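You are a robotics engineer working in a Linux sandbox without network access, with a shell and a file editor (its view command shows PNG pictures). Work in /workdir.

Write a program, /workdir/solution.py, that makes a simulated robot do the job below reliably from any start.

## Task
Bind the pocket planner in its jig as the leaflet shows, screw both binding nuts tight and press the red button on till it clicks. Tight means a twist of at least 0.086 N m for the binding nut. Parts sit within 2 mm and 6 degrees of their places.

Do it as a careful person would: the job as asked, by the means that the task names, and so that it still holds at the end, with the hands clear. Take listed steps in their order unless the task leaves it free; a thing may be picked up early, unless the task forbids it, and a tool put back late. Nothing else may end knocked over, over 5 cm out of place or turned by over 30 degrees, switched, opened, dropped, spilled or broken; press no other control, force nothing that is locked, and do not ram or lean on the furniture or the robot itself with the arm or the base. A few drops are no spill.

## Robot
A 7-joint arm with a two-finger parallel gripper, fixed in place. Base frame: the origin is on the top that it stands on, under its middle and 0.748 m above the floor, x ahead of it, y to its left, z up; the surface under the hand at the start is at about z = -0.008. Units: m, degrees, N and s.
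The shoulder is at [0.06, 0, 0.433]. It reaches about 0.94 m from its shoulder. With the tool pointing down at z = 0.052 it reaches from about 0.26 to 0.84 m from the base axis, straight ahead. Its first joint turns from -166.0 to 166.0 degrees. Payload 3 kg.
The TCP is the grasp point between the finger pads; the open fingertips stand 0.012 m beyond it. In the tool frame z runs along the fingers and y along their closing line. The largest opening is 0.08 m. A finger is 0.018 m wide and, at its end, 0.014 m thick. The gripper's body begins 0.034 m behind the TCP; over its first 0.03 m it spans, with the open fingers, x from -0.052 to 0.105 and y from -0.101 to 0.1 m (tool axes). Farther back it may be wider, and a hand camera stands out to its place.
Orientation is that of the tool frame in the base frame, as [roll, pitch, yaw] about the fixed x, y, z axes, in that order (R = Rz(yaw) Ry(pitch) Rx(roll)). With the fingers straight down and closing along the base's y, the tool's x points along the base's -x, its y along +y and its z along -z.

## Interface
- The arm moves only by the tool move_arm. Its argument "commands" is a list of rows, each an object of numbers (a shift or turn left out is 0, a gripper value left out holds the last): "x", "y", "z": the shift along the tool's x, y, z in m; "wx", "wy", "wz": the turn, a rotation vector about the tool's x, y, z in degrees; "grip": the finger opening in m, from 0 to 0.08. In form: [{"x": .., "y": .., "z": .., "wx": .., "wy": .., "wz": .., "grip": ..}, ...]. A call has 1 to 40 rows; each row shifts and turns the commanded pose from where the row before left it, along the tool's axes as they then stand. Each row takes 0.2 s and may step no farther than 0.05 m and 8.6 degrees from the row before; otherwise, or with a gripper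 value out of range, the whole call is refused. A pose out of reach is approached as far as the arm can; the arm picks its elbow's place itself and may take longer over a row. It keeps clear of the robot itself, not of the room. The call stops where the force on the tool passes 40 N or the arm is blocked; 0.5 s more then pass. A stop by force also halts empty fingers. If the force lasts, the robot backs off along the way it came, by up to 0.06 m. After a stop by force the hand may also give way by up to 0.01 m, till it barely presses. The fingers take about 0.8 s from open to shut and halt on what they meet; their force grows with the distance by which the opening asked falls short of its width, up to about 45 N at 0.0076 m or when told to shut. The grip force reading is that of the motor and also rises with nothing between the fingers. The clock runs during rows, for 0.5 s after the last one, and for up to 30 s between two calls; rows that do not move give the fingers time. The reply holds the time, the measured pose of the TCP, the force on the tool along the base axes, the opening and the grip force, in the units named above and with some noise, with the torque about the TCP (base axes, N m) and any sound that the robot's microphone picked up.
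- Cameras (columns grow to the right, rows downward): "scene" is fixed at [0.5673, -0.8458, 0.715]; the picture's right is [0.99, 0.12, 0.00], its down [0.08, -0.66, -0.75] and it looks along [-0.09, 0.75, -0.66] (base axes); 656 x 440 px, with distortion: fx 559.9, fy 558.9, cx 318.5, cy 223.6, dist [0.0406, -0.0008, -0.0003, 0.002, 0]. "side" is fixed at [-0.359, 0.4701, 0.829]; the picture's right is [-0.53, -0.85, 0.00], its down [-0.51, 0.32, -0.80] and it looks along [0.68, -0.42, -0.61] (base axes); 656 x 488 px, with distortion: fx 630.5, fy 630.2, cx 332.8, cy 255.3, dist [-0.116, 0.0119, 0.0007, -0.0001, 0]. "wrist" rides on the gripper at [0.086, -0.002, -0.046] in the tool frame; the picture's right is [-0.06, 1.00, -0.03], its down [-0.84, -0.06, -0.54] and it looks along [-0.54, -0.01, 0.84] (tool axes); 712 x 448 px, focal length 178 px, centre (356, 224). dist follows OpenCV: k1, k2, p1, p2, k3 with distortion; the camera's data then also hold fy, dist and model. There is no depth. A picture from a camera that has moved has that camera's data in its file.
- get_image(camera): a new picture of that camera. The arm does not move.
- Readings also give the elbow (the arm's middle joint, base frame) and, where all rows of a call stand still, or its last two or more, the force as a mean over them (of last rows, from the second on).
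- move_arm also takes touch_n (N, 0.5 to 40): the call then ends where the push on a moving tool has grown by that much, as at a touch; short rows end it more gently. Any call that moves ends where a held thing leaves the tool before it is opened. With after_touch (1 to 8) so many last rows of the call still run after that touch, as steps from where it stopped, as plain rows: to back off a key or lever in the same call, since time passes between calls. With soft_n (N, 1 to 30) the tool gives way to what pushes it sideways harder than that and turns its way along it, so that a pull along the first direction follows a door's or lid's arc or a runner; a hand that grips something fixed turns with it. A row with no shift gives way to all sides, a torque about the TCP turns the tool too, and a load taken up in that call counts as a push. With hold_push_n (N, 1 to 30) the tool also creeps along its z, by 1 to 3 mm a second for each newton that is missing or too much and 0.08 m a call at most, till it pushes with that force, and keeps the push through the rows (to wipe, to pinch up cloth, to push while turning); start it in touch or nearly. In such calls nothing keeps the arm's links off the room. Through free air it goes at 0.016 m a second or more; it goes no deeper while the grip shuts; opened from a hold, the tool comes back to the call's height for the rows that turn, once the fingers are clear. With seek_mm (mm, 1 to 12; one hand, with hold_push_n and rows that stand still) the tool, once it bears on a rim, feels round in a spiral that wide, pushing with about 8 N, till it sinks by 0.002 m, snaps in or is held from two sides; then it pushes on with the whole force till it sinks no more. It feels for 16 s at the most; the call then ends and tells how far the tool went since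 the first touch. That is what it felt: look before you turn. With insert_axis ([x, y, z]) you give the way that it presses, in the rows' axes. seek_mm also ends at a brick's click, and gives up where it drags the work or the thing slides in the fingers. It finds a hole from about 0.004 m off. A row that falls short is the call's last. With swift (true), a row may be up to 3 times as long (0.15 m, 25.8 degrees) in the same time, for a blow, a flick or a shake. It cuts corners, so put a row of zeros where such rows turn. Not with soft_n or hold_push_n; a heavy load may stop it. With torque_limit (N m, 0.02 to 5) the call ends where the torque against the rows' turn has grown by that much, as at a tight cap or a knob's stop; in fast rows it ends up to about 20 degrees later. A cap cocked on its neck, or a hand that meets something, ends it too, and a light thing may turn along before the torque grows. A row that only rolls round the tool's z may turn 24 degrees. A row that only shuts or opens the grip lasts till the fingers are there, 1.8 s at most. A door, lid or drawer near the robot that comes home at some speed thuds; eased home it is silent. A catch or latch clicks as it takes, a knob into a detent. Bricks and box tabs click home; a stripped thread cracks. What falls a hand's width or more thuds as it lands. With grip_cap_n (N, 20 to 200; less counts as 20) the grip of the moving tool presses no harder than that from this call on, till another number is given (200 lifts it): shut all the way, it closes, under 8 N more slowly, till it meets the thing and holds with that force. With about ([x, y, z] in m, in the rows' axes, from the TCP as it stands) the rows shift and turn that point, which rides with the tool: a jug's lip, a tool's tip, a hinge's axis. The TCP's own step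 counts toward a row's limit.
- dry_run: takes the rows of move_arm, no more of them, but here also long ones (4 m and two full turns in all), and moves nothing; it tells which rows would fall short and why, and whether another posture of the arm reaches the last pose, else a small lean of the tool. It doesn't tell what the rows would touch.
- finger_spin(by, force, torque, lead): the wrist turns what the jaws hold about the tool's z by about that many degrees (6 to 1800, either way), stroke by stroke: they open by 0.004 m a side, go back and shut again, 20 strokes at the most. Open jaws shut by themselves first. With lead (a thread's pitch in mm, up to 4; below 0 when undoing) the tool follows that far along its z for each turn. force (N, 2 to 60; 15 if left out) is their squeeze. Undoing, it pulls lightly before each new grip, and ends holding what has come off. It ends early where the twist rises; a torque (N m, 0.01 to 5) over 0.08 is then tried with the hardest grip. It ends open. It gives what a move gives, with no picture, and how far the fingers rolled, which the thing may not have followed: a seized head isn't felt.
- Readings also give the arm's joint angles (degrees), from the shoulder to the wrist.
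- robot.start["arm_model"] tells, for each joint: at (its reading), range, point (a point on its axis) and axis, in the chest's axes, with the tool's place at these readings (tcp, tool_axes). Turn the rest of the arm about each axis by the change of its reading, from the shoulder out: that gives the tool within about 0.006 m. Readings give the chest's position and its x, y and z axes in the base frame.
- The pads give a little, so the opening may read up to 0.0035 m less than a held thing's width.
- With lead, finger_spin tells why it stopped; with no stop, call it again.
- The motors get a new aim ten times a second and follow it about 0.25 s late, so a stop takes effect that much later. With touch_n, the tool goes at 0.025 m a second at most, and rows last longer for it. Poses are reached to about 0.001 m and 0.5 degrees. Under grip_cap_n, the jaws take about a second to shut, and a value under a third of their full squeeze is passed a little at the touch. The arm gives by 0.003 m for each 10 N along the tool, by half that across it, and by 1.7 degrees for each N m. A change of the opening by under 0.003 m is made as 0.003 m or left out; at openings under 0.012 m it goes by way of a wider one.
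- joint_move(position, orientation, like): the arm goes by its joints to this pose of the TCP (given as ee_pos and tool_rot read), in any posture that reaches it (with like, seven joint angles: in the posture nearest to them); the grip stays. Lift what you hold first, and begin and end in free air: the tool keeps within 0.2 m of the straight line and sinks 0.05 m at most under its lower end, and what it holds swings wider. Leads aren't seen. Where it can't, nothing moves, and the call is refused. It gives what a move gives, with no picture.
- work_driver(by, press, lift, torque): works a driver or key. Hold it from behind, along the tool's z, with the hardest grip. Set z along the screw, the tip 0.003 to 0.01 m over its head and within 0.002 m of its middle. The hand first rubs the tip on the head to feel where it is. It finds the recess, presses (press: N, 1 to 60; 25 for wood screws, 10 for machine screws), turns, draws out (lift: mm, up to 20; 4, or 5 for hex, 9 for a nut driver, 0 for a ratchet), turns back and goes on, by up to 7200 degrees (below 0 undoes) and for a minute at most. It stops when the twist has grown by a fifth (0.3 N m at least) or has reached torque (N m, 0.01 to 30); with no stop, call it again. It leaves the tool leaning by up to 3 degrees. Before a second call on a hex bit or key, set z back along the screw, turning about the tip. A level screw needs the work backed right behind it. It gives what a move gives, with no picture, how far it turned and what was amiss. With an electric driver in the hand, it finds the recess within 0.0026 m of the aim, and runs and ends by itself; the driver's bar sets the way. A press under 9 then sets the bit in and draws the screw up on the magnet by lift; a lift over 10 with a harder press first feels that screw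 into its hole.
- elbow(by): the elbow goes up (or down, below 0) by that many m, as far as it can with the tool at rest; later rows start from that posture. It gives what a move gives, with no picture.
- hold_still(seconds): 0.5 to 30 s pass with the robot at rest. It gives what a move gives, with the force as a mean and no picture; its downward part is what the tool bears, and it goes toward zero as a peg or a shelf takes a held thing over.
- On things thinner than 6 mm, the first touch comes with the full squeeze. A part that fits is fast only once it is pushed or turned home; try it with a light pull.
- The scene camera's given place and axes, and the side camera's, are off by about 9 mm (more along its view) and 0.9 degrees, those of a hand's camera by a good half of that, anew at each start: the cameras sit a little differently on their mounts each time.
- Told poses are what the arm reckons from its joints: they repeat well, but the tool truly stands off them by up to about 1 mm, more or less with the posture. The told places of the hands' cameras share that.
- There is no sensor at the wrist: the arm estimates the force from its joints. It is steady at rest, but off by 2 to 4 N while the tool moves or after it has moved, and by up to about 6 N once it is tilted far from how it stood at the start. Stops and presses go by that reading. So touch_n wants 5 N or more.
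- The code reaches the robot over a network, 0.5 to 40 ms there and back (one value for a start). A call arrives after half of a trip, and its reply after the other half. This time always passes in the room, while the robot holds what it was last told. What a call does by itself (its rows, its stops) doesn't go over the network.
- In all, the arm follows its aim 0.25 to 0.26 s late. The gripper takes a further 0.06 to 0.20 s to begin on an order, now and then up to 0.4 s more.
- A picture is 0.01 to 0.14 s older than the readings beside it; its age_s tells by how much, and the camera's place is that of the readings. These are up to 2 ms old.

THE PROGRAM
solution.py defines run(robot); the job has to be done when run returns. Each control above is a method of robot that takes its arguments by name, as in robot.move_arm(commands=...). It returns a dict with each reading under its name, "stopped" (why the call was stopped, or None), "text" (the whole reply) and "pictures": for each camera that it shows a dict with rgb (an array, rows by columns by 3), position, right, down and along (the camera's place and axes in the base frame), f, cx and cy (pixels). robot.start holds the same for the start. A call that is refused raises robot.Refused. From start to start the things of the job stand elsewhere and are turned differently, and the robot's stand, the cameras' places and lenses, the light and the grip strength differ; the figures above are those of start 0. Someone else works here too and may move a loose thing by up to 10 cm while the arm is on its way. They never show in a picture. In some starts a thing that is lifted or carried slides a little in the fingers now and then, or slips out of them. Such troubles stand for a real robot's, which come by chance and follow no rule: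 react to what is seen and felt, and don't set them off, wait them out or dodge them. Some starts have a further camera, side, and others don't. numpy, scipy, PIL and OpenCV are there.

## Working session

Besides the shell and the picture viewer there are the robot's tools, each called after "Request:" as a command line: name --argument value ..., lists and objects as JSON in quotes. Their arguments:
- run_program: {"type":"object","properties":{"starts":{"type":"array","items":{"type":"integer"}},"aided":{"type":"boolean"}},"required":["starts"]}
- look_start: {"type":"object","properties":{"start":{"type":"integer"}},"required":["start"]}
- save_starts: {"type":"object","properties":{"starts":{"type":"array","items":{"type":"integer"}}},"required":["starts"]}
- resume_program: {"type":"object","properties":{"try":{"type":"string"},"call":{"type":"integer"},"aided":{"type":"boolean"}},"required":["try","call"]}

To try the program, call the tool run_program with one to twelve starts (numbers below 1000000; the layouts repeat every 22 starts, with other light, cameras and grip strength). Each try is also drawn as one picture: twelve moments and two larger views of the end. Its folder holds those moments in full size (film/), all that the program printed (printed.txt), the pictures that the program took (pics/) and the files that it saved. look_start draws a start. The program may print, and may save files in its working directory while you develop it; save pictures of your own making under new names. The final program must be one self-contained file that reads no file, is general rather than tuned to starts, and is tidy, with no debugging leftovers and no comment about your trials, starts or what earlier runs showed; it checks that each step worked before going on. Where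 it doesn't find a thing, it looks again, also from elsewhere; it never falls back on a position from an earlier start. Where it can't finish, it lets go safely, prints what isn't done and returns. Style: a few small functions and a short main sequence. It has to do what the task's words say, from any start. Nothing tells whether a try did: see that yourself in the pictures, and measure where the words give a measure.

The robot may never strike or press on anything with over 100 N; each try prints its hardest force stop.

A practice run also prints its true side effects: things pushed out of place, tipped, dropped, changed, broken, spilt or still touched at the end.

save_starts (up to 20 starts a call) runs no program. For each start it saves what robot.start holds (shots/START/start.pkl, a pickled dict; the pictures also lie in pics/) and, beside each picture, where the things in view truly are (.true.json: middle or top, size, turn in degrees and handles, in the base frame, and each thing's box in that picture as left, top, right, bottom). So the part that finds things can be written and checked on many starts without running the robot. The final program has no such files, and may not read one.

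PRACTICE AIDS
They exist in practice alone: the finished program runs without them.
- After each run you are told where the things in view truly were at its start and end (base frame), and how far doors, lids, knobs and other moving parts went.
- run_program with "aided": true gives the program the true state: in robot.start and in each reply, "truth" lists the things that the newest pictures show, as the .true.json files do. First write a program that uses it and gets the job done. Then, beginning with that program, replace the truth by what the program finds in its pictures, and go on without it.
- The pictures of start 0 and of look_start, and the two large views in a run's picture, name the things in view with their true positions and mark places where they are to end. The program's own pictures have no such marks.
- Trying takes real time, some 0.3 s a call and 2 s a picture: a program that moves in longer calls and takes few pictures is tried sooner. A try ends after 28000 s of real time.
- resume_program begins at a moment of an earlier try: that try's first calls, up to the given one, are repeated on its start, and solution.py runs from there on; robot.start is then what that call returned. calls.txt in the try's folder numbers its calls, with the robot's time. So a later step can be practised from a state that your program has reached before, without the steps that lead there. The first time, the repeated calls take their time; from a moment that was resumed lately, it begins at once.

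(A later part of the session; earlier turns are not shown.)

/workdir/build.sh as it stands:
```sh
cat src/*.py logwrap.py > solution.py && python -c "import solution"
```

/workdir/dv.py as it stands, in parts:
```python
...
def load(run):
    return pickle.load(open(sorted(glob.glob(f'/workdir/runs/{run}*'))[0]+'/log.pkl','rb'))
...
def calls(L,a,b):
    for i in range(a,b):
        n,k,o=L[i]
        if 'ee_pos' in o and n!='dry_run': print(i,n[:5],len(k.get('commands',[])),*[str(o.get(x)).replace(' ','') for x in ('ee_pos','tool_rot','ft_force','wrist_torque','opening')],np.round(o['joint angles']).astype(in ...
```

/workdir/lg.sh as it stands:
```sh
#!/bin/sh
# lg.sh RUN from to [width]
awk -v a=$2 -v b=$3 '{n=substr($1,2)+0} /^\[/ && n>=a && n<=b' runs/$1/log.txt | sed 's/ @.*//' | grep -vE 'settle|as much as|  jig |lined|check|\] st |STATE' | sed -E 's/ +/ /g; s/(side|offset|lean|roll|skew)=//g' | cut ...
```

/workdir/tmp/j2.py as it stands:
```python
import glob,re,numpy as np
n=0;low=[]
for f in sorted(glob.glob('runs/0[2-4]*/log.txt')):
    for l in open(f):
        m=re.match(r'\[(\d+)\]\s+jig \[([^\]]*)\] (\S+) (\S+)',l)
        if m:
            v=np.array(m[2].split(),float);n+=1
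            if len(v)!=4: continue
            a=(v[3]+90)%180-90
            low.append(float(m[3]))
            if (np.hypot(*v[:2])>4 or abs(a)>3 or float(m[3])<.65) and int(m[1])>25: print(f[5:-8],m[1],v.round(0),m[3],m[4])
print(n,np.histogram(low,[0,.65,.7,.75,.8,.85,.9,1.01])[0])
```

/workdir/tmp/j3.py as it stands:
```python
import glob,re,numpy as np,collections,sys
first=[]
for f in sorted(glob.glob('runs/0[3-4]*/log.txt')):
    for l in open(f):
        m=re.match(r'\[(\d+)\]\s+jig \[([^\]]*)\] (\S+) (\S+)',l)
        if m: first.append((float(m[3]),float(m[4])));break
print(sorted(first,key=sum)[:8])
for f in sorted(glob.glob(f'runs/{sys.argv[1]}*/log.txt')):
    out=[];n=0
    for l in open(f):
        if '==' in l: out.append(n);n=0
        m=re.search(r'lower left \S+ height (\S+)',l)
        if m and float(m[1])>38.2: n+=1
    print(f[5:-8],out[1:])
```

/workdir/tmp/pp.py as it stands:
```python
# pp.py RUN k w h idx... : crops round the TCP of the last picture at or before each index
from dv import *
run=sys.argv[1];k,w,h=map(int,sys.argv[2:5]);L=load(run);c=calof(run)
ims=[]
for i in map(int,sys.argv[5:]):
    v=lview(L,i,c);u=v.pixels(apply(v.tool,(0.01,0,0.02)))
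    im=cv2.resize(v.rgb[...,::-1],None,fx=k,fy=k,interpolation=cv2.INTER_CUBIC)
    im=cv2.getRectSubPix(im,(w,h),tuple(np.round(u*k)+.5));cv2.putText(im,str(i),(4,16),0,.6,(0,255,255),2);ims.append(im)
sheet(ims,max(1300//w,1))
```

```bash
cd /workdir && sh build.sh && python3 lint.py; for r in runs/04[23]_*; do r=${r#runs/}; echo "$r: $(grep -c ' drag ' runs/$r/log.txt) drags $(grep -c 'ROUGH' runs/$r/log.txt) rough $(grep -c 'blocked' runs/$r/log.txt) blocked $(grep -c tamp runs/$r/log.txt) tamp $(grep -c Refused runs/$r/log.txt) refused; proud $(grep proud runs/$r/log.txt | awk '{printf "%.1f ",$3}') $(grep ' read ' runs/$r/log.txt | cut -d' ' -f2-4) minjig $(grep ' jig \[' runs/$r/log.txt | sed 's/.*\] //' | awk 'NF>2{print $3}' | sort -n | head -1)"; done; python3 tmp/j3.py 043 | tail -12
```

```text
unused truth_now
no attr Handler see_held 1281
042_start144: 8 drags 6 rough 0 blocked 0 tamp 0 refused; proud 5.2 0.6 5.1 0.5  read 0.15 0.45 minjig 
042_start145: 0 drags 2 rough 0 blocked 1 tamp 3 refused; proud  read 0.18 0.48 minjig 
042_start146: 0 drags 1 rough 1 blocked 2 tamp 12 refused; proud 4.4 -0.1 4.3 -0.1  read 0.17 0.44
read 0.18 0.41 minjig 
042_start147: 0 drags 1 rough 1 blocked 1 tamp 0 refused; proud 5.3 0.8 5.2 0.7  read 0.15 0.46 minjig 
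042_start148: 0 drags 0 rough 0 blocked 2 tamp 0 refused; proud 4.6 0.1 4.7 -0.0  read 0.2 0.47 minjig 
042_start149: 0 drags 0 rough 0 blocked 2 tamp 0 refused; proud 4.9 0.5 4.7 0.5  read 0.16 0.45 minjig 
042_start150: 0 drags 0 rough 0 blocked 0 tamp 0 refused; proud 4.2 0.2 4.4 0.3  read 0.34 0.63 minjig 
042_start151: 0 drags 0 rough 0 blocked 0 tamp 0 refused; proud 4.8 0.6 4.6 0.8  read 0.18 0.45 minjig 
042_start152: 1 drags 3 rough 0 blocked 1 tamp 0 refused; proud 4.2 0.1 4.1 -0.1  read 0.17 0.46 minjig 
042_start153: 0 drags 0 rough 0 blocked 0 tamp 0 refused; proud 5.1 0.1 5.0 0.1  read 0.17 0.43 minjig 
042_start156: 1 drags 2 rough 1 blocked 0 tamp 0 refused; proud 5.9 0.2 6.0 0.2  read 0.19 0.47 minjig 
042_start160: 4 drags 0 rough 3 blocked 2 tamp 0 refused; proud 5.5 -0.1 5.5 0.0  read 0.18 0.46 minjig 
043_start145: 3 drags 5 rough 1 blocked 1 tamp 3 refused; proud 5.3 0.2 5.6 0.2  read 0.18 0.47 minjig 0.7684
043_start161: 0 drags 0 rough 0 blocked 0 tamp 0 refused; proud 6.1 0.5 6.0 0.5  read 0.14 0.45 minjig 0.8013
043_start162: 0 drags 0 rough 0 blocked 1 tamp 0 refused; proud 6.2 0.6 5.9 0.3  read 0.2 0.47 minjig 0.7588
043_start163: 0 drags 0 rough 0 blocked 1 tamp 0 refused; proud 5.8 0.3 5.7 0.4  read 0.18 0.47 minjig 0.7707
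043_start164: 0 drags 0 rough 0 blocked 1 tamp 0 refused; proud 4.8 0.2 4.9 0.2  read 0.16 0.47 minjig 0.7982
043_start165: 0 drags 0 rough 0 blocked 0 tamp 0 refused; proud 5.2 0.1 5.4 0.0  read 0.21 0.45 minjig 0.7373
043_start167: 0 drags 2 rough 0 blocked 2 tamp 3 refused; proud 5.4 0.1 5.1 0.0  read 0.17 0.46 minjig 0.736
043_start176: 0 drags 0 rough 0 blocked 1 tamp 0 refused; proud 4.8 0.2 4.9 0.3  read 0.18 0.47 minjig 0.7506
043_start177: 0 drags 0 rough 0 blocked 1 tamp 0 refused; proud 4.8 0.4 4.7 0.2  read 0.17 0.46 minjig 0.7411
043_start179: 0 drags 0 rough 0 blocked 1 tamp 0 refused; proud 6.3 0.3 6.4 0.3  read 0.19 0.48
read 0.17 0.48 minjig 0.7863
043_start180: 5 drags 4 rough 0 blocked 0 tamp 3 refused; proud 4.6 0.7 4.7 0.5  read 0.2 0.47 minjig 0.7143
043_start181: 1 drags 0 rough 0 blocked 0 tamp 0 refused; proud 4.7 0.5 4.8 0.3  read 0.14 0.44 minjig 0.7929
043_start145 [0, 0, 4, 0, 0, 0, 0, 0, 1, 0, 0, 0, 0, 0, 0]
043_start161 [0, 0, 0, 0, 0, 0, 0, 0, 0, 0, 0, 0, 0, 0]
043_start162 [0, 1, 0, 0, 0, 0, 0, 0, 2, 0, 0, 0, 0, 0, 0, 0, 0, 0, 0, 0]
043_start163 [0, 0, 0, 1, 0, 0, 0, 0, 0, 0, 1, 1, 0, 0]
043_start164 [0, 0, 0, 0, 0, 0, 0, 0, 0, 0, 0, 0, 0, 0]
043_start165 [0, 0, 0, 1, 0, 0, 0, 0, 0, 0, 0, 0, 0, 0]
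043_start167 [0, 0, 0, 0, 0, 0, 0, 0, 0, 0, 0, 0, 0, 0]
043_start176 [0, 0, 0, 0, 0, 0, 0, 0, 0, 0, 0, 0, 0, 0]
043_start177 [0, 0, 0, 0, 0, 0, 0, 0, 0, 0, 0, 0, 0, 0]
043_start179 [0, 0, 1, 0, 0, 0, 0, 0, 0, 0, 0, 0, 0, 0]
043_start180 [0, 0, 0, 0, 0, 0, 0, 0, 0, 0, 0, 0, 0, 0, 0, 0, 0, 0, 0]
043_start181 [0, 0, 0, 0, 0, 0, 0, 0, 0, 0, 0, 0, 0, 0]
```

```bash
cd /workdir && cat runs/04[23]_*/log.txt | grep SOUND | sed 's/^\[[0-9]*\]//' | sed -E 's/[0-9.]+//g' | sort | uniq -c | sort -rn | head; grep -c say solution.py
```

```text
     23     SOUND snap
50
```

Request:
run_program --starts '[182,183,184,185,186,187,188,189,190,191,192,193]'

```text
start 182: the program ran to its end; ended at 1334 s after 615 calls; force stops 0; side effects: none; picture: runs/047_start182/film.png
truly, at the start (base frame, m): binding jig middle [0.263, 0.355, 0.009], turned -89.0 degrees; back cover middle [0.171, 0.498, 0.03], turned -156.0 degrees; page block middle [0.286, 0.695, 0.012], turned 115.0 degrees; pink divider middle [0.345, 0.114, 0.011], turned -79.0 degrees; page block middle [0.213, 0.018, 0.012], turned -100.0 degrees; purple divider middle [0.192, 0.191, 0.011], turned -91.0 degrees; page block middle [0.307, 0.52, 0.012], turned -82.0 degrees; green divider middle [0.203, 0.108, 0.011], turned 82.0 degrees; page block middle [0.142, 0.678, 0.012], turned -96.0 degrees; yellow divider middle [0.355, 0.024, 0.011], turned -88.0 degrees; page block middle [0.149, 0.591, 0.012], turned -73.0 degrees; orange divider middle [0.332, 0.209, 0.011], turned -90.0 degrees; front cover middle [0.291, 0.611, 0.013], turned -79.0 degrees; binding nut middle [0.107, 0.378, 0.007], turned -114.0 degrees; binding nut middle [0.127, 0.293, 0.007], turned 173.0 degrees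; cover button middle [0.107, 0.341, 0.006], turned -158.0 degrees
truly, at the end (base frame, m): binding jig middle [0.263, 0.355, 0.009], turned -89.0 degrees; back cover middle [0.263, 0.354, 0.041], turned -88.0 degrees; page block middle [0.263, 0.354, 0.036], turned -88.0 degrees; pink divider middle [0.26, 0.354, 0.028], turned -88.0 degrees; page block middle [0.263, 0.354, 0.047], turned -88.0 degrees; purple divider middle [0.259, 0.354, 0.033], turned -88.0 degrees; page block middle [0.263, 0.354, 0.025], turned -88.0 degrees; green divider middle [0.259, 0.354, 0.039], turned -88.0 degrees; page block middle [0.264, 0.354, 0.041], turned -88.0 degrees; yellow divider middle [0.259, 0.354, 0.044], turned -88.0 degrees; page block middle [0.264, 0.354, 0.031], turned -88.0 degrees; orange divider middle [0.259, 0.354, 0.049], turned -88.0 degrees; front cover middle [0.263, 0.354, 0.053], turned -88.0 degrees; binding nut middle [0.234, 0.372, 0.058], turned 80.0 degrees; binding nut middle [0.292, 0.374, 0.058], turned -14.0 degrees; cover button middle [0.264, 0.342, 0.058], turned -168.0 degrees
The planner is bound.

start 183: the program ran to its end; ended at 1120 s after 754 calls; force stops 0; side effects: none; picture: runs/047_start183/film.png
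truly, at the start (base frame, m): binding jig middle [0.533, -0.07, 0.011], turned -56.0 degrees; back cover middle [0.317, -0.105, 0.026], turned 166.0 degrees; page block middle [0.673, -0.405, 0.012], turned -55.0 degrees; pink divider middle [0.649, -0.199, 0.011], turned 123.0 degrees; page block middle [0.369, 0.102, 0.012], turned -54.0 degrees; purple divider middle [0.609, -0.35, 0.011], turned -40.0 degrees; page block middle [0.44, 0.049, 0.012], turned 140.0 degrees; green divider middle [0.552, -0.291, 0.011], turned -39.0 degrees; page block middle [0.225, 0.055, 0.012], turned 140.0 degrees; yellow divider middle [0.706, -0.247, 0.011], turned 130.0 degrees; page block middle [0.289, 0.006, 0.012], turned 134.0 degrees; orange divider middle [0.767, -0.309, 0.011], turned 157.0 degrees; front cover middle [0.306, 0.154, 0.014], turned -47.0 degrees; binding nut middle [0.389, -0.138, 0.009], turned -22.0 degrees; binding nut middle [0.449, -0.187, 0.009], turned -131.0 degrees; cover button middle [0.403, -0.175, 0.008], turned 134.0 degrees
truly, at the end (base frame, m): binding jig middle [0.533, -0.07, 0.011], turned -56.0 degrees; back cover middle [0.476, -0.041, 0.035], turned 80.0 degrees; page block middle [0.475, -0.04, 0.036], turned 82.0 degrees; pink divider middle [0.469, -0.037, 0.042], turned 82.0 degrees; page block middle [0.473, -0.038, 0.041], turned 82.0 degrees; purple divider middle [0.47, -0.039, 0.037], turned 82.0 degrees; page block middle [0.472, -0.036, 0.045], turned 82.0 degrees; green divider middle [0.472, -0.041, 0.033], turned 82.0 degrees; page block middle [0.478, -0.045, 0.027], turned 81.0 degrees; yellow divider middle [0.473, -0.043, 0.028], turned 82.0 degrees; page block middle [0.476, -0.043, 0.032], turned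 82.0 degrees; orange divider middle [0.476, -0.046, 0.024], turned 81.0 degrees; front cover middle [0.481, -0.047, 0.022], turned 81.0 degrees; binding nut middle [0.506, -0.069, 0.031], turned 56.0 degrees; binding nut middle [0.547, -0.036, 0.028], turned -148.0 degrees; cover button middle [0.42, -0.157, 0.008], turned 121.0 degrees
page block: it slipped out of the fingers
page block: it slipped out of the fingers
purple divider: it slipped out of the fingers
orange divider: it slipped out of the fingers
binding nut: the binding nut does not go on
binding nut: there is no room for the fingers
binding nut: there is no room for the fingers
binding nut: there is no room for the fingers
Stopped, because the binding nut is not in its place. Not done: binding nut, binding nut, button

start 184: the program ran to its end; ended at 1345 s after 645 calls; force stops 0; side effects: none; picture: runs/047_start184/film.png
truly, at the start (base frame, m): binding jig middle [0.358, -0.243, 0.015], turned -97.0 degrees; back cover middle [0.243, -0.081, 0.035], turned -136.0 degrees; page block middle [0.386, 0.081, 0.016], turned 102.0 degrees; pink divider middle [0.205, -0.468, 0.015], turned -88.0 degrees; page block middle [0.376, -0.001, 0.016], turned 100.0 degrees; purple divider middle [0.347, -0.459, 0.015], turned -97.0 degrees; page block middle [0.369, -0.091, 0.016], turned 82.0 degrees; green divider middle [0.343, -0.549, 0.015], turned 107.0 degrees; page block middle [0.218, -0.549, 0.016], turned 79.0 degrees; yellow divider middle [0.205, -0.378, 0.015], turned -88.0 degrees; page block middle [0.244, 0.018, 0.016], turned -88.0 degrees; orange divider middle [0.338, -0.38, 0.015], turned -80.0 degrees; front cover middle [0.255, 0.092, 0.017], turned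 -82.0 degrees; binding nut middle [0.152, -0.205, 0.012], turned 84.0 degrees; binding nut middle [0.154, -0.281, 0.012], turned 90.0 degrees; cover button middle [0.177, -0.253, 0.011], turned 112.0 degrees
truly, at the end (base frame, m): binding jig middle [0.358, -0.243, 0.015], turned -97.0 degrees; back cover middle [0.358, -0.244, 0.047], turned -96.0 degrees; page block middle [0.359, -0.244, 0.042], turned -97.0 degrees; pink divider middle [0.354, -0.243, 0.034], turned -96.0 degrees; page block middle [0.358, -0.244, 0.036], turned -97.0 degrees; purple divider middle [0.355, -0.243, 0.039], turned -97.0 degrees; page block middle [0.358, -0.244, 0.031], turned -97.0 degrees; green divider middle [0.355, -0.243, 0.045], turned -97.0 degrees; page block middle [0.359, -0.244, 0.047], turned -97.0 degrees; yellow divider middle [0.354, -0.244, 0.05], turned -97.0 degrees; page block middle [0.359, -0.244, 0.053], turned -96.0 degrees; orange divider middle [0.354, -0.244, 0.056], turned -96.0 degrees; front cover middle [0.358, -0.244, 0.059], turned -96.0 degrees; binding nut middle [0.331, -0.222, 0.065], turned 123.0 degrees; binding nut middle [0.39, -0.228, 0.065], turned -95.0 degrees; cover button middle [0.356, -0.256, 0.064], turned -85.0 degrees
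The planner is bound.

start 185: the program ran to its end; ended at 1265 s after 611 calls; force stops 0; side effects: none; picture: runs/047_start185/film.png
truly, at the start (base frame, m): binding jig middle [0.362, 0.383, 0.012], turned 16.0 degrees; back cover middle [0.201, 0.297, 0.032], turned -147.0 degrees; page block middle [0.019, 0.421, 0.015], turned 15.0 degrees; pink divider middle [0.661, 0.475, 0.013], turned -154.0 degrees; page block middle [0.106, 0.425, 0.015], turned 5.0 degrees; purple divider middle [0.517, 0.302, 0.013], turned -164.0 degrees; page block middle [0.187, 0.434, 0.015], turned -167.0 degrees; green divider middle [0.49, 0.44, 0.013], turned -171.0 degrees; page block middle [0.025, 0.283, 0.015], turned -157.0 degrees; yellow divider middle [0.573, 0.453, 0.013], turned -160.0 degrees; page block middle [0.688, 0.34, 0.015], turned 162.0 degrees; orange divider middle [0.609, 0.312, 0.013], turned 160.0 degrees; front cover middle [0.116, 0.289, 0.016], turned 19.0 degrees; binding nut middle [0.33, 0.243, 0.01], turned -111.0 degrees; binding nut middle [0.408, 0.241, 0.01], turned -118.0 degrees; cover button middle [0.361, 0.233, 0.009], turned 73.0 degrees
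truly, at the end (base frame, m): binding jig middle [0.362, 0.383, 0.012], turned 16.0 degrees; back cover middle [0.362, 0.383, 0.042], turned 16.0 degrees; page block middle [0.362, 0.383, 0.043], turned 16.0 degrees; pink divider middle [0.363, 0.379, 0.03], turned 16.0 degrees; page block middle [0.361, 0.383, 0.032], turned 17.0 degrees; purple divider middle [0.363, 0.379, 0.035], turned 17.0 degrees; page block middle [0.362, 0.382, 0.027], turned 16.0 degrees; green divider middle [0.362, 0.379, 0.04], turned 17.0 degrees; page block middle [0.361, 0.383, 0.048], turned 17.0 degrees; yellow divider middle [0.363, 0.379, 0.045], turned 16.0 degrees; page block middle [0.362, 0.383, 0.038], turned 17.0 degrees; orange divider middle [0.363, 0.379, 0.051], turned 16.0 degrees; front cover middle [0.362, 0.383, 0.054], turned 17.0 degrees; binding nut middle [0.352, 0.351, 0.059], turned -55.0 degrees; binding nut middle [0.337, 0.404, 0.059], turned -22.0 degrees; cover button middle [0.373, 0.386, 0.058], turned 84.0 degrees
The planner is bound.

start 186: the program ran to its end; ended at 1284 s after 627 calls; force stops 0; side effects: none; picture: runs/047_start186/film.png
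truly, at the start (base frame, m): binding jig middle [0.47, 0.315, 0.012], turned -2.0 degrees; back cover middle [0.345, 0.139, 0.023], turned -173.0 degrees; page block middle [0.153, 0.385, 0.012], turned -15.0 degrees; pink divider middle [0.806, 0.315, 0.011], turned 174.0 degrees; page block middle [0.795, 0.177, 0.012], turned 152.0 degrees; purple divider middle [0.616, 0.188, 0.011], turned -26.0 degrees; page block middle [0.325, 0.363, 0.012], turned 20.0 degrees; green divider middle [0.631, 0.325, 0.011], turned 27.0 degrees; page block middle [0.131, 0.25, 0.012], turned -178.0 degrees; yellow divider middle [0.722, 0.321, 0.011], turned -179.0 degrees; page block middle [0.221, 0.236, 0.012], turned 171.0 degrees; orange divider middle [0.703, 0.183, 0.011], turned -23.0 degrees; front cover middle [0.236, 0.371, 0.014], turned 178.0 degrees; binding nut middle [0.431, 0.138, 0.009], turned 25.0 degrees; binding nut middle [0.526, 0.13, 0.009], turned 153.0 degrees; cover button middle [0.494, 0.135, 0.008], turned 135.0 degrees
truly, at the end (base frame, m): binding jig middle [0.469, 0.316, 0.012], turned -2.0 degrees; back cover middle [0.469, 0.315, 0.045], turned -2.0 degrees; page block middle [0.469, 0.316, 0.034], turned -1.0 degrees; pink divider middle [0.468, 0.311, 0.032], turned -2.0 degrees; page block middle [0.468, 0.315, 0.04], turned -2.0 degrees; purple divider middle [0.468, 0.311, 0.037], turned -2.0 degrees; page block middle [0.468, 0.315, 0.029], turned -2.0 degrees; green divider middle [0.468, 0.311, 0.043], turned -2.0 degrees; page block middle [0.468, 0.316, 0.052], turned -2.0 degrees; yellow divider middle [0.468, 0.312, 0.049], turned -2.0 degrees; page block middle [0.468, 0.316, 0.046], turned -2.0 degrees; orange divider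 middle [0.468, 0.311, 0.055], turned -2.0 degrees; front cover middle [0.468, 0.316, 0.059], turned -2.0 degrees; binding nut middle [0.45, 0.347, 0.064], turned -68.0 degrees; binding nut middle [0.448, 0.285, 0.064], turned -163.0 degrees; cover button middle [0.48, 0.315, 0.063], turned -48.0 degrees
The planner is bound.

start 187: the program ran to its end; ended at 1590 s after 765 calls; force stops 0; side effects: none; picture: runs/047_start187/film.png
truly, at the start (base frame, m): binding jig middle [0.432, -0.097, 0.011], turned -157.0 degrees; back cover middle [0.505, 0.1, 0.03], turned 37.0 degrees; page block middle [0.713, 0.132, 0.011], turned -154.0 degrees; pink divider middle [0.259, -0.264, 0.01], turned -160.0 degrees; page block middle [0.658, 0.073, 0.011], turned -152.0 degrees; purple divider middle [0.321, -0.211, 0.01], turned -155.0 degrees; page block middle [0.598, 0.012, 0.011], turned -139.0 degrees; green divider middle [0.173, -0.16, 0.01], turned 46.0 degrees; page block middle [0.112, -0.218, 0.011], turned 29.0 degrees; yellow divider middle [0.243, -0.108, 0.01], turned 41.0 degrees; page block middle [0.561, 0.165, 0.011], turned -140.0 degrees; orange divider middle [0.19, -0.316, 0.01], turned 26.0 degrees; front cover middle [0.62, 0.216, 0.012], turned 33.0 degrees; binding nut middle [0.351, 0.078, 0.008], turned 2.0 degrees; binding nut middle [0.321, 0.048, 0.008], turned 88.0 degrees; cover button middle [0.301, 0.01, 0.007], turned -25.0 degrees
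truly, at the end (base frame, m): binding jig middle [0.432, -0.098, 0.011], turned -157.0 degrees; back cover middle [0.432, -0.099, 0.044], turned -157.0 degrees; page block middle [0.433, -0.098, 0.044], turned -157.0 degrees; pink divider middle [0.43, -0.095, 0.03], turned -157.0 degrees; page block middle [0.432, -0.099, 0.033], turned -157.0 degrees; purple divider middle [0.43, -0.095, 0.036], turned -157.0 degrees; page block middle [0.432, -0.099, 0.027], turned -157.0 degrees; green divider middle [0.43, -0.095, 0.042], turned -156.0 degrees; page block middle [0.432, -0.099, 0.05], turned -156.0 degrees; yellow divider middle [0.43, -0.095, 0.047], turned -156.0 degrees; page block middle [0.432, -0.098, 0.039], turned -156.0 degrees; orange divider middle [0.431, -0.095, 0.053], turned -156.0 degrees; front cover middle [0.432, -0.098, 0.057], turned -156.0 degrees; binding nut middle [0.462, -0.119, 0.062], turned 79.0 degrees; binding nut middle [0.438, -0.063, 0.062], turned -17.0 degrees; cover button middle [0.421, -0.103, 0.061], turned -114.0 degrees
front cover: it slipped out of the fingers
button: the button does not go on
The planner is bound.

start 188: the program ran to its end; ended at 1587 s after 850 calls; force stops 1, the hardest at 40 N; side effects: none; picture: runs/047_start188/film.png
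truly, at the start (base frame, m): binding jig middle [0.478, 0.302, 0.015], turned 15.0 degrees; back cover middle [0.356, 0.199, 0.036], turned 49.0 degrees; page block middle [0.17, 0.285, 0.017], turned 31.0 degrees; pink divider middle [0.736, 0.185, 0.015], turned -179.0 degrees; page block middle [0.258, 0.298, 0.017], turned 19.0 degrees; purple divider middle [0.643, 0.173, 0.015], turned -20.0 degrees; page block middle [0.822, 0.207, 0.017], turned -13.0 degrees; green divider middle [0.721, 0.333, 0.015], turned 22.0 degrees; page block middle [0.19, 0.142, 0.017], turned 14.0 degrees; yellow divider middle [0.808, 0.338, 0.015], turned 30.0 degrees; page block middle [0.276, 0.158, 0.017], turned -167.0 degrees; orange divider middle [0.629, 0.316, 0.015], turned -172.0 degrees; front cover middle [0.341, 0.313, 0.018], turned 21.0 degrees; binding nut middle [0.459, 0.16, 0.011], turned -65.0 degrees; binding nut middle [0.561, 0.169, 0.011], turned 144.0 degrees; cover button middle [0.512, 0.163, 0.01], turned -144.0 degrees
truly, at the end (base frame, m): binding jig middle [0.478, 0.302, 0.015], turned 15.0 degrees; back cover middle [0.478, 0.303, 0.048], turned 15.0 degrees; page block middle [0.478, 0.303, 0.037], turned 15.0 degrees; pink divider middle [0.478, 0.299, 0.035], turned 15.0 degrees; page block middle [0.478, 0.303, 0.032], turned 15.0 degrees; purple divider middle [0.479, 0.299, 0.04], turned 15.0 degrees; page block middle [0.477, 0.303, 0.043], turned 15.0 degrees; green divider middle [0.478, 0.299, 0.046], turned 15.0 degrees; page block middle [0.477, 0.303, 0.054], turned 15.0 degrees; yellow divider middle [0.479, 0.299, 0.052], turned 15.0 degrees; page block middle [0.477, 0.304, 0.049], turned 16.0 degrees; orange divider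 middle [0.478, 0.299, 0.057], turned 15.0 degrees; front cover middle [0.477, 0.303, 0.061], turned 15.0 degrees; binding nut middle [0.467, 0.268, 0.067], turned -51.0 degrees; binding nut middle [0.451, 0.327, 0.067], turned -12.0 degrees; cover button middle [0.489, 0.307, 0.066], turned -132.0 degrees
The planner is bound.

start 189: the program ran to its end; ended at 1417 s after 713 calls; force stops 0; side effects: none; picture: runs/047_start189/film.png
truly, at the start (base frame, m): binding jig middle [0.523, 0.24, 0.006], turned -4.0 degrees; back cover middle [0.363, 0.123, 0.026], turned -178.0 degrees; page block middle [0.823, 0.101, 0.008], turned -166.0 degrees; pink divider middle [0.744, 0.235, 0.007], turned 165.0 degrees; page block middle [0.261, 0.304, 0.008], turned -4.0 degrees; purple divider middle [0.651, 0.1, 0.007], turned -2.0 degrees; page block middle [0.35, 0.298, 0.008], turned 173.0 degrees; green divider middle [0.652, 0.228, 0.007], turned -172.0 degrees; page block middle [0.172, 0.173, 0.008], turned -10.0 degrees; yellow divider middle [0.827, 0.233, 0.007], turned -2.0 degrees; page block middle [0.26, 0.171, 0.008], turned 178.0 degrees; orange divider middle [0.734, 0.094, 0.007], turned -169.0 degrees; front cover middle [0.175, 0.307, 0.009], turned -178.0 degrees; binding nut middle [0.445, 0.083, 0.004], turned 105.0 degrees; binding nut middle [0.512, 0.084, 0.004], turned 175.0 degrees; cover button middle [0.555, 0.098, 0.003], turned 119.0 degrees
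truly, at the end (base frame, m): binding jig middle [0.523, 0.24, 0.006], turned -4.0 degrees; back cover middle [0.524, 0.24, 0.037], turned -4.0 degrees; page block middle [0.524, 0.24, 0.033], turned -4.0 degrees; pink divider middle [0.524, 0.236, 0.025], turned -4.0 degrees; page block middle [0.524, 0.24, 0.027], turned -4.0 degrees; purple divider middle [0.524, 0.236, 0.03], turned -4.0 degrees; page block middle [0.524, 0.24, 0.022], turned -4.0 degrees; green divider middle [0.523, 0.236, 0.035], turned -4.0 degrees; page block middle [0.523, 0.24, 0.043], turned -4.0 degrees; yellow divider middle [0.523, 0.236, 0.041], turned -4.0 degrees; page block middle [0.523, 0.24, 0.038], turned -4.0 degrees; orange divider middle [0.523, 0.237, 0.046], turned -4.0 degrees; front cover middle [0.523, 0.24, 0.05], turned -4.0 degrees; binding nut middle [0.504, 0.213, 0.055], turned 101.0 degrees; binding nut middle [0.508, 0.27, 0.055], turned -7.0 degrees; cover button middle [0.535, 0.239, 0.054], turned 121.0 degrees
button: the fingers missed the button
The planner is bound.

start 190: the program ran to its end; ended at 1545 s after 821 calls; force stops 0; side effects: none; picture: runs/047_start190/film.png
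truly, at the start (base frame, m): binding jig middle [0.397, 0.371, 0.009], turned 13.0 degrees; back cover middle [0.257, 0.272, 0.03], turned 59.0 degrees; page block middle [0.052, 0.385, 0.012], turned -180.0 degrees; pink divider middle [0.552, 0.272, 0.011], turned 15.0 degrees; page block middle [0.143, 0.394, 0.012], turned -9.0 degrees; purple divider middle [0.532, 0.419, 0.011], turned 12.0 degrees; page block middle [0.742, 0.301, 0.012], turned -168.0 degrees; green divider middle [0.644, 0.285, 0.011], turned -176.0 degrees; page block middle [0.069, 0.245, 0.012], turned -170.0 degrees; yellow divider middle [0.712, 0.444, 0.011], turned 161.0 degrees; page block middle [0.163, 0.254, 0.012], turned -148.0 degrees; orange divider middle [0.622, 0.427, 0.011], turned -176.0 degrees; front cover middle [0.234, 0.41, 0.013], turned 14.0 degrees; binding nut middle [0.364, 0.222, 0.007], turned -82.0 degrees; binding nut middle [0.455, 0.224, 0.007], turned 18.0 degrees; cover button middle [0.399, 0.218, 0.006], turned -89.0 degrees
truly, at the end (base frame, m): binding jig middle [0.397, 0.371, 0.009], turned 14.0 degrees; back cover middle [0.397, 0.371, 0.039], turned 14.0 degrees; page block middle [0.397, 0.371, 0.029], turned 14.0 degrees; pink divider middle [0.398, 0.367, 0.026], turned 14.0 degrees; page block middle [0.397, 0.371, 0.024], turned 14.0 degrees; purple divider middle [0.397, 0.368, 0.031], turned 14.0 degrees; page block middle [0.396, 0.371, 0.034], turned 14.0 degrees; green divider middle [0.397, 0.367, 0.037], turned 14.0 degrees; page block middle [0.396, 0.371, 0.044], turned 14.0 degrees; yellow divider middle [0.397, 0.368, 0.042], turned 14.0 degrees; page block middle [0.396, 0.371, 0.039], turned 14.0 degrees; orange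 divider middle [0.397, 0.367, 0.047], turned 14.0 degrees; front cover middle [0.396, 0.371, 0.05], turned 14.0 degrees; binding nut middle [0.386, 0.34, 0.055], turned -82.0 degrees; binding nut middle [0.373, 0.394, 0.055], turned -98.0 degrees; cover button middle [0.407, 0.374, 0.055], turned -86.0 degrees
page block: it slipped out of the fingers
binding nut: it slipped out of the fingers
The planner is bound.

start 191: the program ran to its end; ended at 1483 s after 744 calls; force stops 0; side effects: none; picture: runs/047_start191/film.png
truly, at the start (base frame, m): binding jig middle [0.535, -0.038, 0.017], turned -42.0 degrees; back cover middle [0.349, -0.036, 0.038], turned 126.0 degrees; page block middle [0.34, 0.224, 0.018], turned 121.0 degrees; pink divider middle [0.628, -0.329, 0.017], turned 151.0 degrees; page block middle [0.408, 0.155, 0.018], turned 150.0 degrees; purple divider middle [0.552, -0.272, 0.017], turned 120.0 degrees; page block middle [0.699, -0.378, 0.018], turned 136.0 degrees; green divider middle [0.794, -0.269, 0.017], turned -7.0 degrees; page block middle [0.236, 0.123, 0.018], turned 126.0 degrees; yellow divider middle [0.712, -0.208, 0.017], turned -23.0 degrees; page block middle [0.475, 0.079, 0.018], turned 147.0 degrees; orange divider middle [0.648, -0.154, 0.017], turned -36.0 degrees; front cover middle [0.296, 0.049, 0.02], turned 134.0 degrees; binding nut middle [0.372, -0.132, 0.013], turned -25.0 degrees; binding nut middle [0.418, -0.204, 0.013], turned 103.0 degrees; cover button middle [0.395, -0.161, 0.012], turned -90.0 degrees
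truly, at the end (base frame, m): binding jig middle [0.535, -0.038, 0.017], turned -42.0 degrees; back cover middle [0.535, -0.038, 0.051], turned -42.0 degrees; page block middle [0.536, -0.038, 0.045], turned -42.0 degrees; pink divider middle [0.532, -0.04, 0.037], turned -42.0 degrees; page block middle [0.535, -0.038, 0.04], turned -42.0 degrees; purple divider middle [0.533, -0.041, 0.043], turned -42.0 degrees; page block middle [0.536, -0.037, 0.051], turned -42.0 degrees; green divider middle [0.533, -0.041, 0.048], turned -42.0 degrees; page block middle [0.535, -0.037, 0.057], turned -42.0 degrees; yellow divider middle [0.533, -0.041, 0.054], turned -42.0 degrees; page block middle [0.535, -0.038, 0.034], turned -42.0 degrees; orange divider middle [0.533, -0.041, 0.06], turned -42.0 degrees; front cover middle [0.535, -0.038, 0.064], turned -42.0 degrees; binding nut middle [0.541, -0.001, 0.07], turned -99.0 degrees; binding nut middle [0.499, -0.048, 0.07], turned 33.0 degrees; cover button middle [0.545, -0.046, 0.069], turned 93.0 degrees
back cover: it slipped out of the fingers
page block: it slipped out of the fingers
The planner is bound.

start 192: the program ran to its end; ended at 1299 s after 665 calls; force stops 0; side effects: none; picture: runs/047_start192/film.png
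truly, at the start (base frame, m): binding jig middle [0.35, 0.378, 0.007], turned 8.0 degrees; back cover middle [0.212, 0.276, 0.029], turned 10.0 degrees; page block middle [0.029, 0.403, 0.009], turned -20.0 degrees; pink divider middle [0.699, 0.398, 0.008], turned 163.0 degrees; page block middle [0.696, 0.257, 0.009], turned -17.0 degrees; purple divider middle [0.603, 0.255, 0.008], turned -18.0 degrees; page block middle [0.213, 0.408, 0.009], turned -8.0 degrees; green divider middle [0.608, 0.401, 0.008], turned -13.0 degrees; page block middle [0.031, 0.26, 0.009], turned -10.0 degrees; yellow divider middle [0.504, 0.263, 0.008], turned 10.0 degrees; page block middle [0.125, 0.267, 0.009], turned 10.0 degrees; orange divider middle [0.514, 0.407, 0.008], turned -9.0 degrees; front cover middle [0.12, 0.406, 0.011], turned -9.0 degrees; binding nut middle [0.308, 0.193, -0.004], turned -166.0 degrees; binding nut middle [0.38, 0.244, 0.004], turned -37.0 degrees; cover button middle [0.419, 0.233, 0.003], turned 162.0 degrees
truly, at the end (base frame, m): binding jig middle [0.351, 0.378, 0.007], turned 8.0 degrees; back cover middle [0.351, 0.378, 0.04], turned 8.0 degrees; page block middle [0.351, 0.379, 0.029], turned 8.0 degrees; pink divider middle [0.352, 0.374, 0.027], turned 8.0 degrees; page block middle [0.351, 0.378, 0.035], turned 8.0 degrees; purple divider middle [0.352, 0.374, 0.032], turned 8.0 degrees; page block middle [0.351, 0.378, 0.024], turned 8.0 degrees; green divider middle [0.351, 0.374, 0.038], turned 8.0 degrees; page block middle [0.351, 0.379, 0.046], turned 8.0 degrees; yellow divider middle [0.352, 0.375, 0.043], turned 8.0 degrees; page block middle [0.352, 0.378, 0.04], turned 8.0 degrees; orange divider middle [0.352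, 0.374, 0.049], turned 8.0 degrees; front cover middle [0.351, 0.378, 0.053], turned 8.0 degrees; binding nut middle [0.336, 0.346, 0.058], turned 109.0 degrees; binding nut middle [0.328, 0.405, 0.058], turned 60.0 degrees; cover button middle [0.363, 0.38, 0.057], turned 161.0 degrees
button: the fingers missed the button
The planner is bound.

start 193: the program ran to its end; ended at 1245 s after 632 calls; force stops 0; side effects: none; picture: runs/047_start193/film.png
truly, at the start (base frame, m): binding jig middle [0.538, -0.05, 0.01], turned -59.0 degrees; back cover middle [0.314, -0.061, 0.027], turned 156.0 degrees; page block middle [0.323, 0.211, 0.012], turned 130.0 degrees; pink divider middle [0.535, -0.26, 0.011], turned 121.0 degrees; page block middle [0.397, 0.153, 0.012], turned 151.0 degrees; purple divider middle [0.777, -0.271, 0.011], turned -40.0 degrees; page block middle [0.456, 0.083, 0.012], turned -53.0 degrees; green divider middle [0.634, -0.15, 0.011], turned 138.0 degrees; page block middle [0.678, -0.377, 0.012], turned -46.0 degrees; yellow divider middle [0.709, -0.21, 0.011], turned 149.0 degrees; page block middle [0.288, 0.041, 0.012], turned -56.0 degrees; orange divider middle [0.603, -0.324, 0.011], turned -73.0 degrees; front cover middle [0.226, 0.107, 0.014], turned 123.0 degrees; binding nut middle [0.412, -0.074, 0.007], turned -14.0 degrees; binding nut middle [0.465, -0.18, 0.007], turned 86.0 degrees; cover button middle [0.418, -0.199, -0.002], turned -37.0 degrees
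truly, at the end (base frame, m): binding jig middle [0.554, -0.019, 0.01], turned -60.0 degrees; back cover middle [0.555, -0.019, 0.042], turned -60.0 degrees; page block middle [0.555, -0.018, 0.037], turned -60.0 degrees; pink divider middle [0.551, -0.021, 0.029], turned -60.0 degrees; page block middle [0.556, -0.019, 0.032], turned -60.0 degrees; purple divider middle [0.551, -0.021, 0.034], turned -60.0 degrees; page block middle [0.555, -0.019, 0.026], turned -60.0 degrees; green divider middle [0.551, -0.02, 0.04], turned -60.0 degrees; page block middle [0.555, -0.018, 0.043], turned -60.0 degrees; yellow divider middle [0.552, -0.021, 0.045], turned -60.0 degrees; page block middle [0.555, -0.018, 0.048], turned -60.0 degrees; orange divider middle [0.552, -0.021, 0.051], turned -60.0 degrees; front cover middle [0.555, -0.018, 0.055], turned -60.0 degrees; binding nut middle [0.571, 0.012, 0.06], turned -177.0 degrees; binding nut middle [0.52, -0.018, 0.06], turned 105.0 degrees; cover button middle [0.561, -0.029, 0.059], turned 141.0 degrees
The planner is bound.
```

```bash
cd /workdir; cp -r src old/src_047; a=$(grep -m1 "== binding" runs/047_start183/log.txt | sed 's/\[\([0-9]*\).*/\1/'); ./lg.sh 047_start183 $a $((a+85)) | grep -vE "tray|fitting" | head -40; echo; a=$(grep -m1 "== button" runs/047_start187/log.txt | sed 's/\[\([0-9]*\).*/\1/'); ./lg.sh 047_start187 $a $((a+120)) | grep -vE "tray|fitting|press" | head -40; grep -h "STOP" runs/047_start188/log.txt | grep -v "as much as\|finger_spin" | cut -c1-200; python3 tmp/j2.py | grep 047_ | awk '$2>45'
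```

```text
[507] sits [2.54 0.36 2.19] 0.2903 0.4902
[507] == binding nut
[522] found [ 389.44 -137.61 2.65] 0 6.862
[524] plan 3 -90 8.538e-07 -1.422e-31
[532] sound 1 0.1
[532] floor True 1.055
[537] goal -90 0
[539] held [ 0.31 -0. 14.1 ] [-0.79 -3.59 14.1 ] 0.3 0.2558
[543] mount -0.1404 [-0.4, -2.0, 0.7] [-0.18 -0.5 2.75 -0. 0.3 0.03]
[545] mount 0.1745 [-1.2, -1.6, 0.7] [ 0.34 -0.03 3.05 0.2 -0.2 0.03]
[547] mount 0.06947 [-0.5, -0.7, -1.0] [-0.18 -0.14 2.95 -0.2 -0. 0.13]
[549] held [ 0.31 -0. 14.1 ] [ 5.66 0.25 14.16] 0.6522 0.7849
[554] mount -4.736 [-0.7, -2.2, -0.6] [ 0.16 -0.21 -1.65 0.1 0.2 0.03]
[556] mount -4.279 [0.2, 0.0, -2.1] [ 0.35 0.04 -1.25 -0.1 -0.2 0.13]
[558] mount -4.299 [-1.6, -0.4, 0.9] [-0.43 0.49 -1.25 0. -0. -0.27]
[560] held [ 5.66 -0. 14.1 ] [ 6.02 -0.01 14.13] 0.7826 0.842
[566] mount -4.809 [-1.7, -0.8, 0.5] [-0.49 0.68 -1.75 0. -0.1 0.33]
[568] mount -4.924 [-1.7, -1.4, 1.4] [ 0.51 0.26 -1.85 -0.1 0. -0.17]
[570] mount -5.048 [-2.3, -0.2, 0.3] [ 0.04 0.07 -1.95 0.3 0.2 -0.17]
[572] held [ 5.66 -0. 14.1 ] [ 6.51 -0.33 14.16] 0.75 0.8011
[575] mount -4.373 [-2.3, -0.2, 1.5] [ 0.26 0.06 -1.35 -0.1 -0.3 -0.17]
[577] mount -4.33 [-1.0, -0.4, 0.2] [-0.51 0.5 -1.25 0.1 0.3 0.33]
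[579] mount -4.195 [-1.5, -2.0, 1.3] [ 0.71 0.11 -1.15 -0.1 0. -0.07]
[581] held [ 5.66 -0. 14.1 ] [ 6.22 -0.01 14.11] 0.7917 0.8229
[581] TROUBLE the binding nut does not go on

[563] sits [0.98 0.28 2.66] 0.25 0.3552
[563] == button
[574] found [298.44 7.38 7.54] 90 13.82
[576] plan 3 180.6 20 -0.1026
[586] sound 1 0
[586] floor True 2.765
[591] goal 210 70
[596] held [-5.16 -0. 10.81] [-5.51 -1.18 9.87] 0.16 0.3299
[606] found [416.52 -65.03 65.32] 90 71.59
[608] plan 3 -17.11 20 -0.1026
[615] sound 1 0
[615] floor True -0.306
[620] goal 210 70
[621] Refused swing [-46.2, 8.1, 36.4, 157.4, 63.2, 14.1, -124.4]
[622] staged [-91.8, 22.7, 65.4, 162.8, -10.5, 4.2, -70.8]
[622] Refused swing [-91.8, 22.7, 65.4, 162.8, -10.5, 4.2, -70.8]
[623] staged [-94.7, 26.2, 62.9, 161.3, -33.1, 5.9, -54.0]
[627] held [-5.65 0.01 9.79] [-5.37 0.08 10.48] 0.7619 0.8927
[637] found [411.19 -72.36 56.99] 0 63.26
[639] plan 3 105 0 -5.551e-14
[647] sound 1 0.5
[647] floor True 2.015
[652] goal 270 0
[658] held [ 0.31 0.06 14.7 ] [ 3.81 0.8 14.82] 0.6296 0.8406
[662] mount -2.343 [2.6, 2.4, 1.1] [-0.2 0.23 0.67 -0.2 0.1 0.05]
[664] mount -2.317 [5.3, 1.7, 1.5] [-0.35 0.06 0.67 0.1 -0.3 0.15]
[666] mount -2.153 [1.7, 1.7, -0.5] [-0.18 -0.09 0.87 -0.1 0.2 -0.35]
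[668] held [ 3.81 0.06 14.7 ] [ 2.81 0.38 14.69] 0.4815 0.6995
[671] mount -2.127 [2.5, 0.2, 1.0] [ 0.33 0.13 0.87 0.2 -0.2 0.15]
[673] mount -2.055 [2.2, 0.6, -0.7] [-0.41 -0.71 0.97 -0.1 0.2 0.15]
[675] mount -1.543 [3.0, 0.4, 2.3] [-0.41 0.9 1.47 0.2 -0.1 -0.35]
[677] held [ 3.81 0.06 14.7 ] [ 2.06 -0.04 14.64] 0.5926 0.6033
[683] mount -0.6759 [3.3, 1.7, 1.7] [-0.17 0.08 2.37 -0.1 0.3 0.15]
[399]    STOP move_arm stopped in row 1: the force on the tool passed its limit at 40 N (the readings are from after the stop); the commanded pose is now the measured one [-1.0, -0.9, 0.1]
047_start183 663 [-0. -1.  0.  0.] 0.6083 0
```

```bash
cd /workdir && export PYTHONPATH=$PYTHONPATH:.:tmp && ./lg.sh 047_start183 581 760 | grep -vE "tray|fitting" | head -40; python3 tmp/pp.py 047_start183 3 320 320 538 548 559 580 597 615 640 662; python3 - <<'E'
from dv import *
L=load('047_start183');calls(L,533,539)
E
```

```text
[581] held [ 5.66 -0. 14.1 ] [ 6.22 -0.01 14.11] 0.7917 0.8229
[581] TROUBLE the binding nut does not go on
[594] sits [ 1.91 -1.21 1.86] 0.3226 0.5409
[594] == binding nut
[603] found [ 380.95 -145.71 53.05] 0 57.27
[605] plan 3 90 0 2.776e-14
[615] sound 1 0.1
[615] floor True -2.353
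[620] goal -90 8.538e-07
[622] held [ 0.1 0. 14.3] [ 1.79 -0.25 14.25] 0.3462 0.5694
[626] mount 0.6945 [-1.1, -1.2, -3.3] [ 0.18 0.61 3.55 0. -0.2 0.09]
[628] mount 1.11 [-0.4, -1.3, -2.9] [ 0.79 -0.31 3.95 -0.1 0.3 0.09]
[630] mount 1.527 [-0.7, -2.1, -1.7] [-0.76 -0.14 4.35 0.1 -0.2 -0.41]
[635] sits [5.06 0.76 3.46] 0.2903 0.3925
[635] == binding nut
[646] found [582.2 -19.65 73.82] 90 78.04
[648] plan 3 -116.6 20 -0.1026
[655] floor False 0
[660] goal 210 70
[663] held [-4.78 0. 10.47] [-4.79 -4.37 10.49] 0.2 0.3531
[681] found [ 449.9 -186.45 2.33] 0 6.544
[683] plan 3 -90 8.538e-07 -4
[693] sound 1 0
[693] floor True 1.473
[698] goal -90 0
[700] held [-4.26 -0.01 14.4 ] [-2.53 0.68 14.25] 0.6333 0.8301
[703] mount 9.128 [-0.3, -0.8, -0.9] [ 0.03 0.28 11.65 -0. 0.2 0.16]
[708] sits [ 1.67 -3.95 4.32] 0.2903 0.4701
[708] == binding nut
[715] found [547.47 -35.5 21.12] 0 25.33
[715] TROUBLE there is no room for the fingers
[723] sits [ 1.83 -0.47 3.27] 0.2581 0.474
[723] == binding nut
[730] found [547.37 -35.36 21.76] 0 25.97
[730] TROUBLE there is no room for the fingers
[738] sits [ 1.14 -0.88 4.06] 0.4194 0.4382
[738] == binding nut
[745] found [547.19 -35.48 22.47] 0 26.69
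[745] TROUBLE there is no room for the fingers
[753] sits [ 1.56 -1.65 3.67] 0.2581 0.4483
533 move_ 11 [0.3895,-0.1373,0.0179] [180.0,0.1,-130.7] [0.2,-2.5,0.1] [0.21,0.06,-0.05] 0.0245 [-19  42 -10 149 -34 -12 -42] 
534 move_ 1 [0.3895,-0.1373,0.0178] [180.0,0.1,-130.7] [0.1,-2.5,0.2] [0.21,0.04,-0.05] 0.0158 [-19  42 -10 149 -34 -12 -42] 
535 move_ 4 [0.3895,-0.1372,0.0575] [179.9,-0.2,-130.7] [-0.2,-2.6,-0.9] [0.23,-0.06,0.06] 0.0158 [-22  33  -8 153 -36  -7 -42] 
537 move_ 10 [0.5468,-0.0375,0.0958] [-180.0,-0.3,-146.4] [-1.1,-1.7,-1.6] [0.14,-0.14,-0.05] 0.0155 [-17  32   9 135 -20  14 -23] 
```

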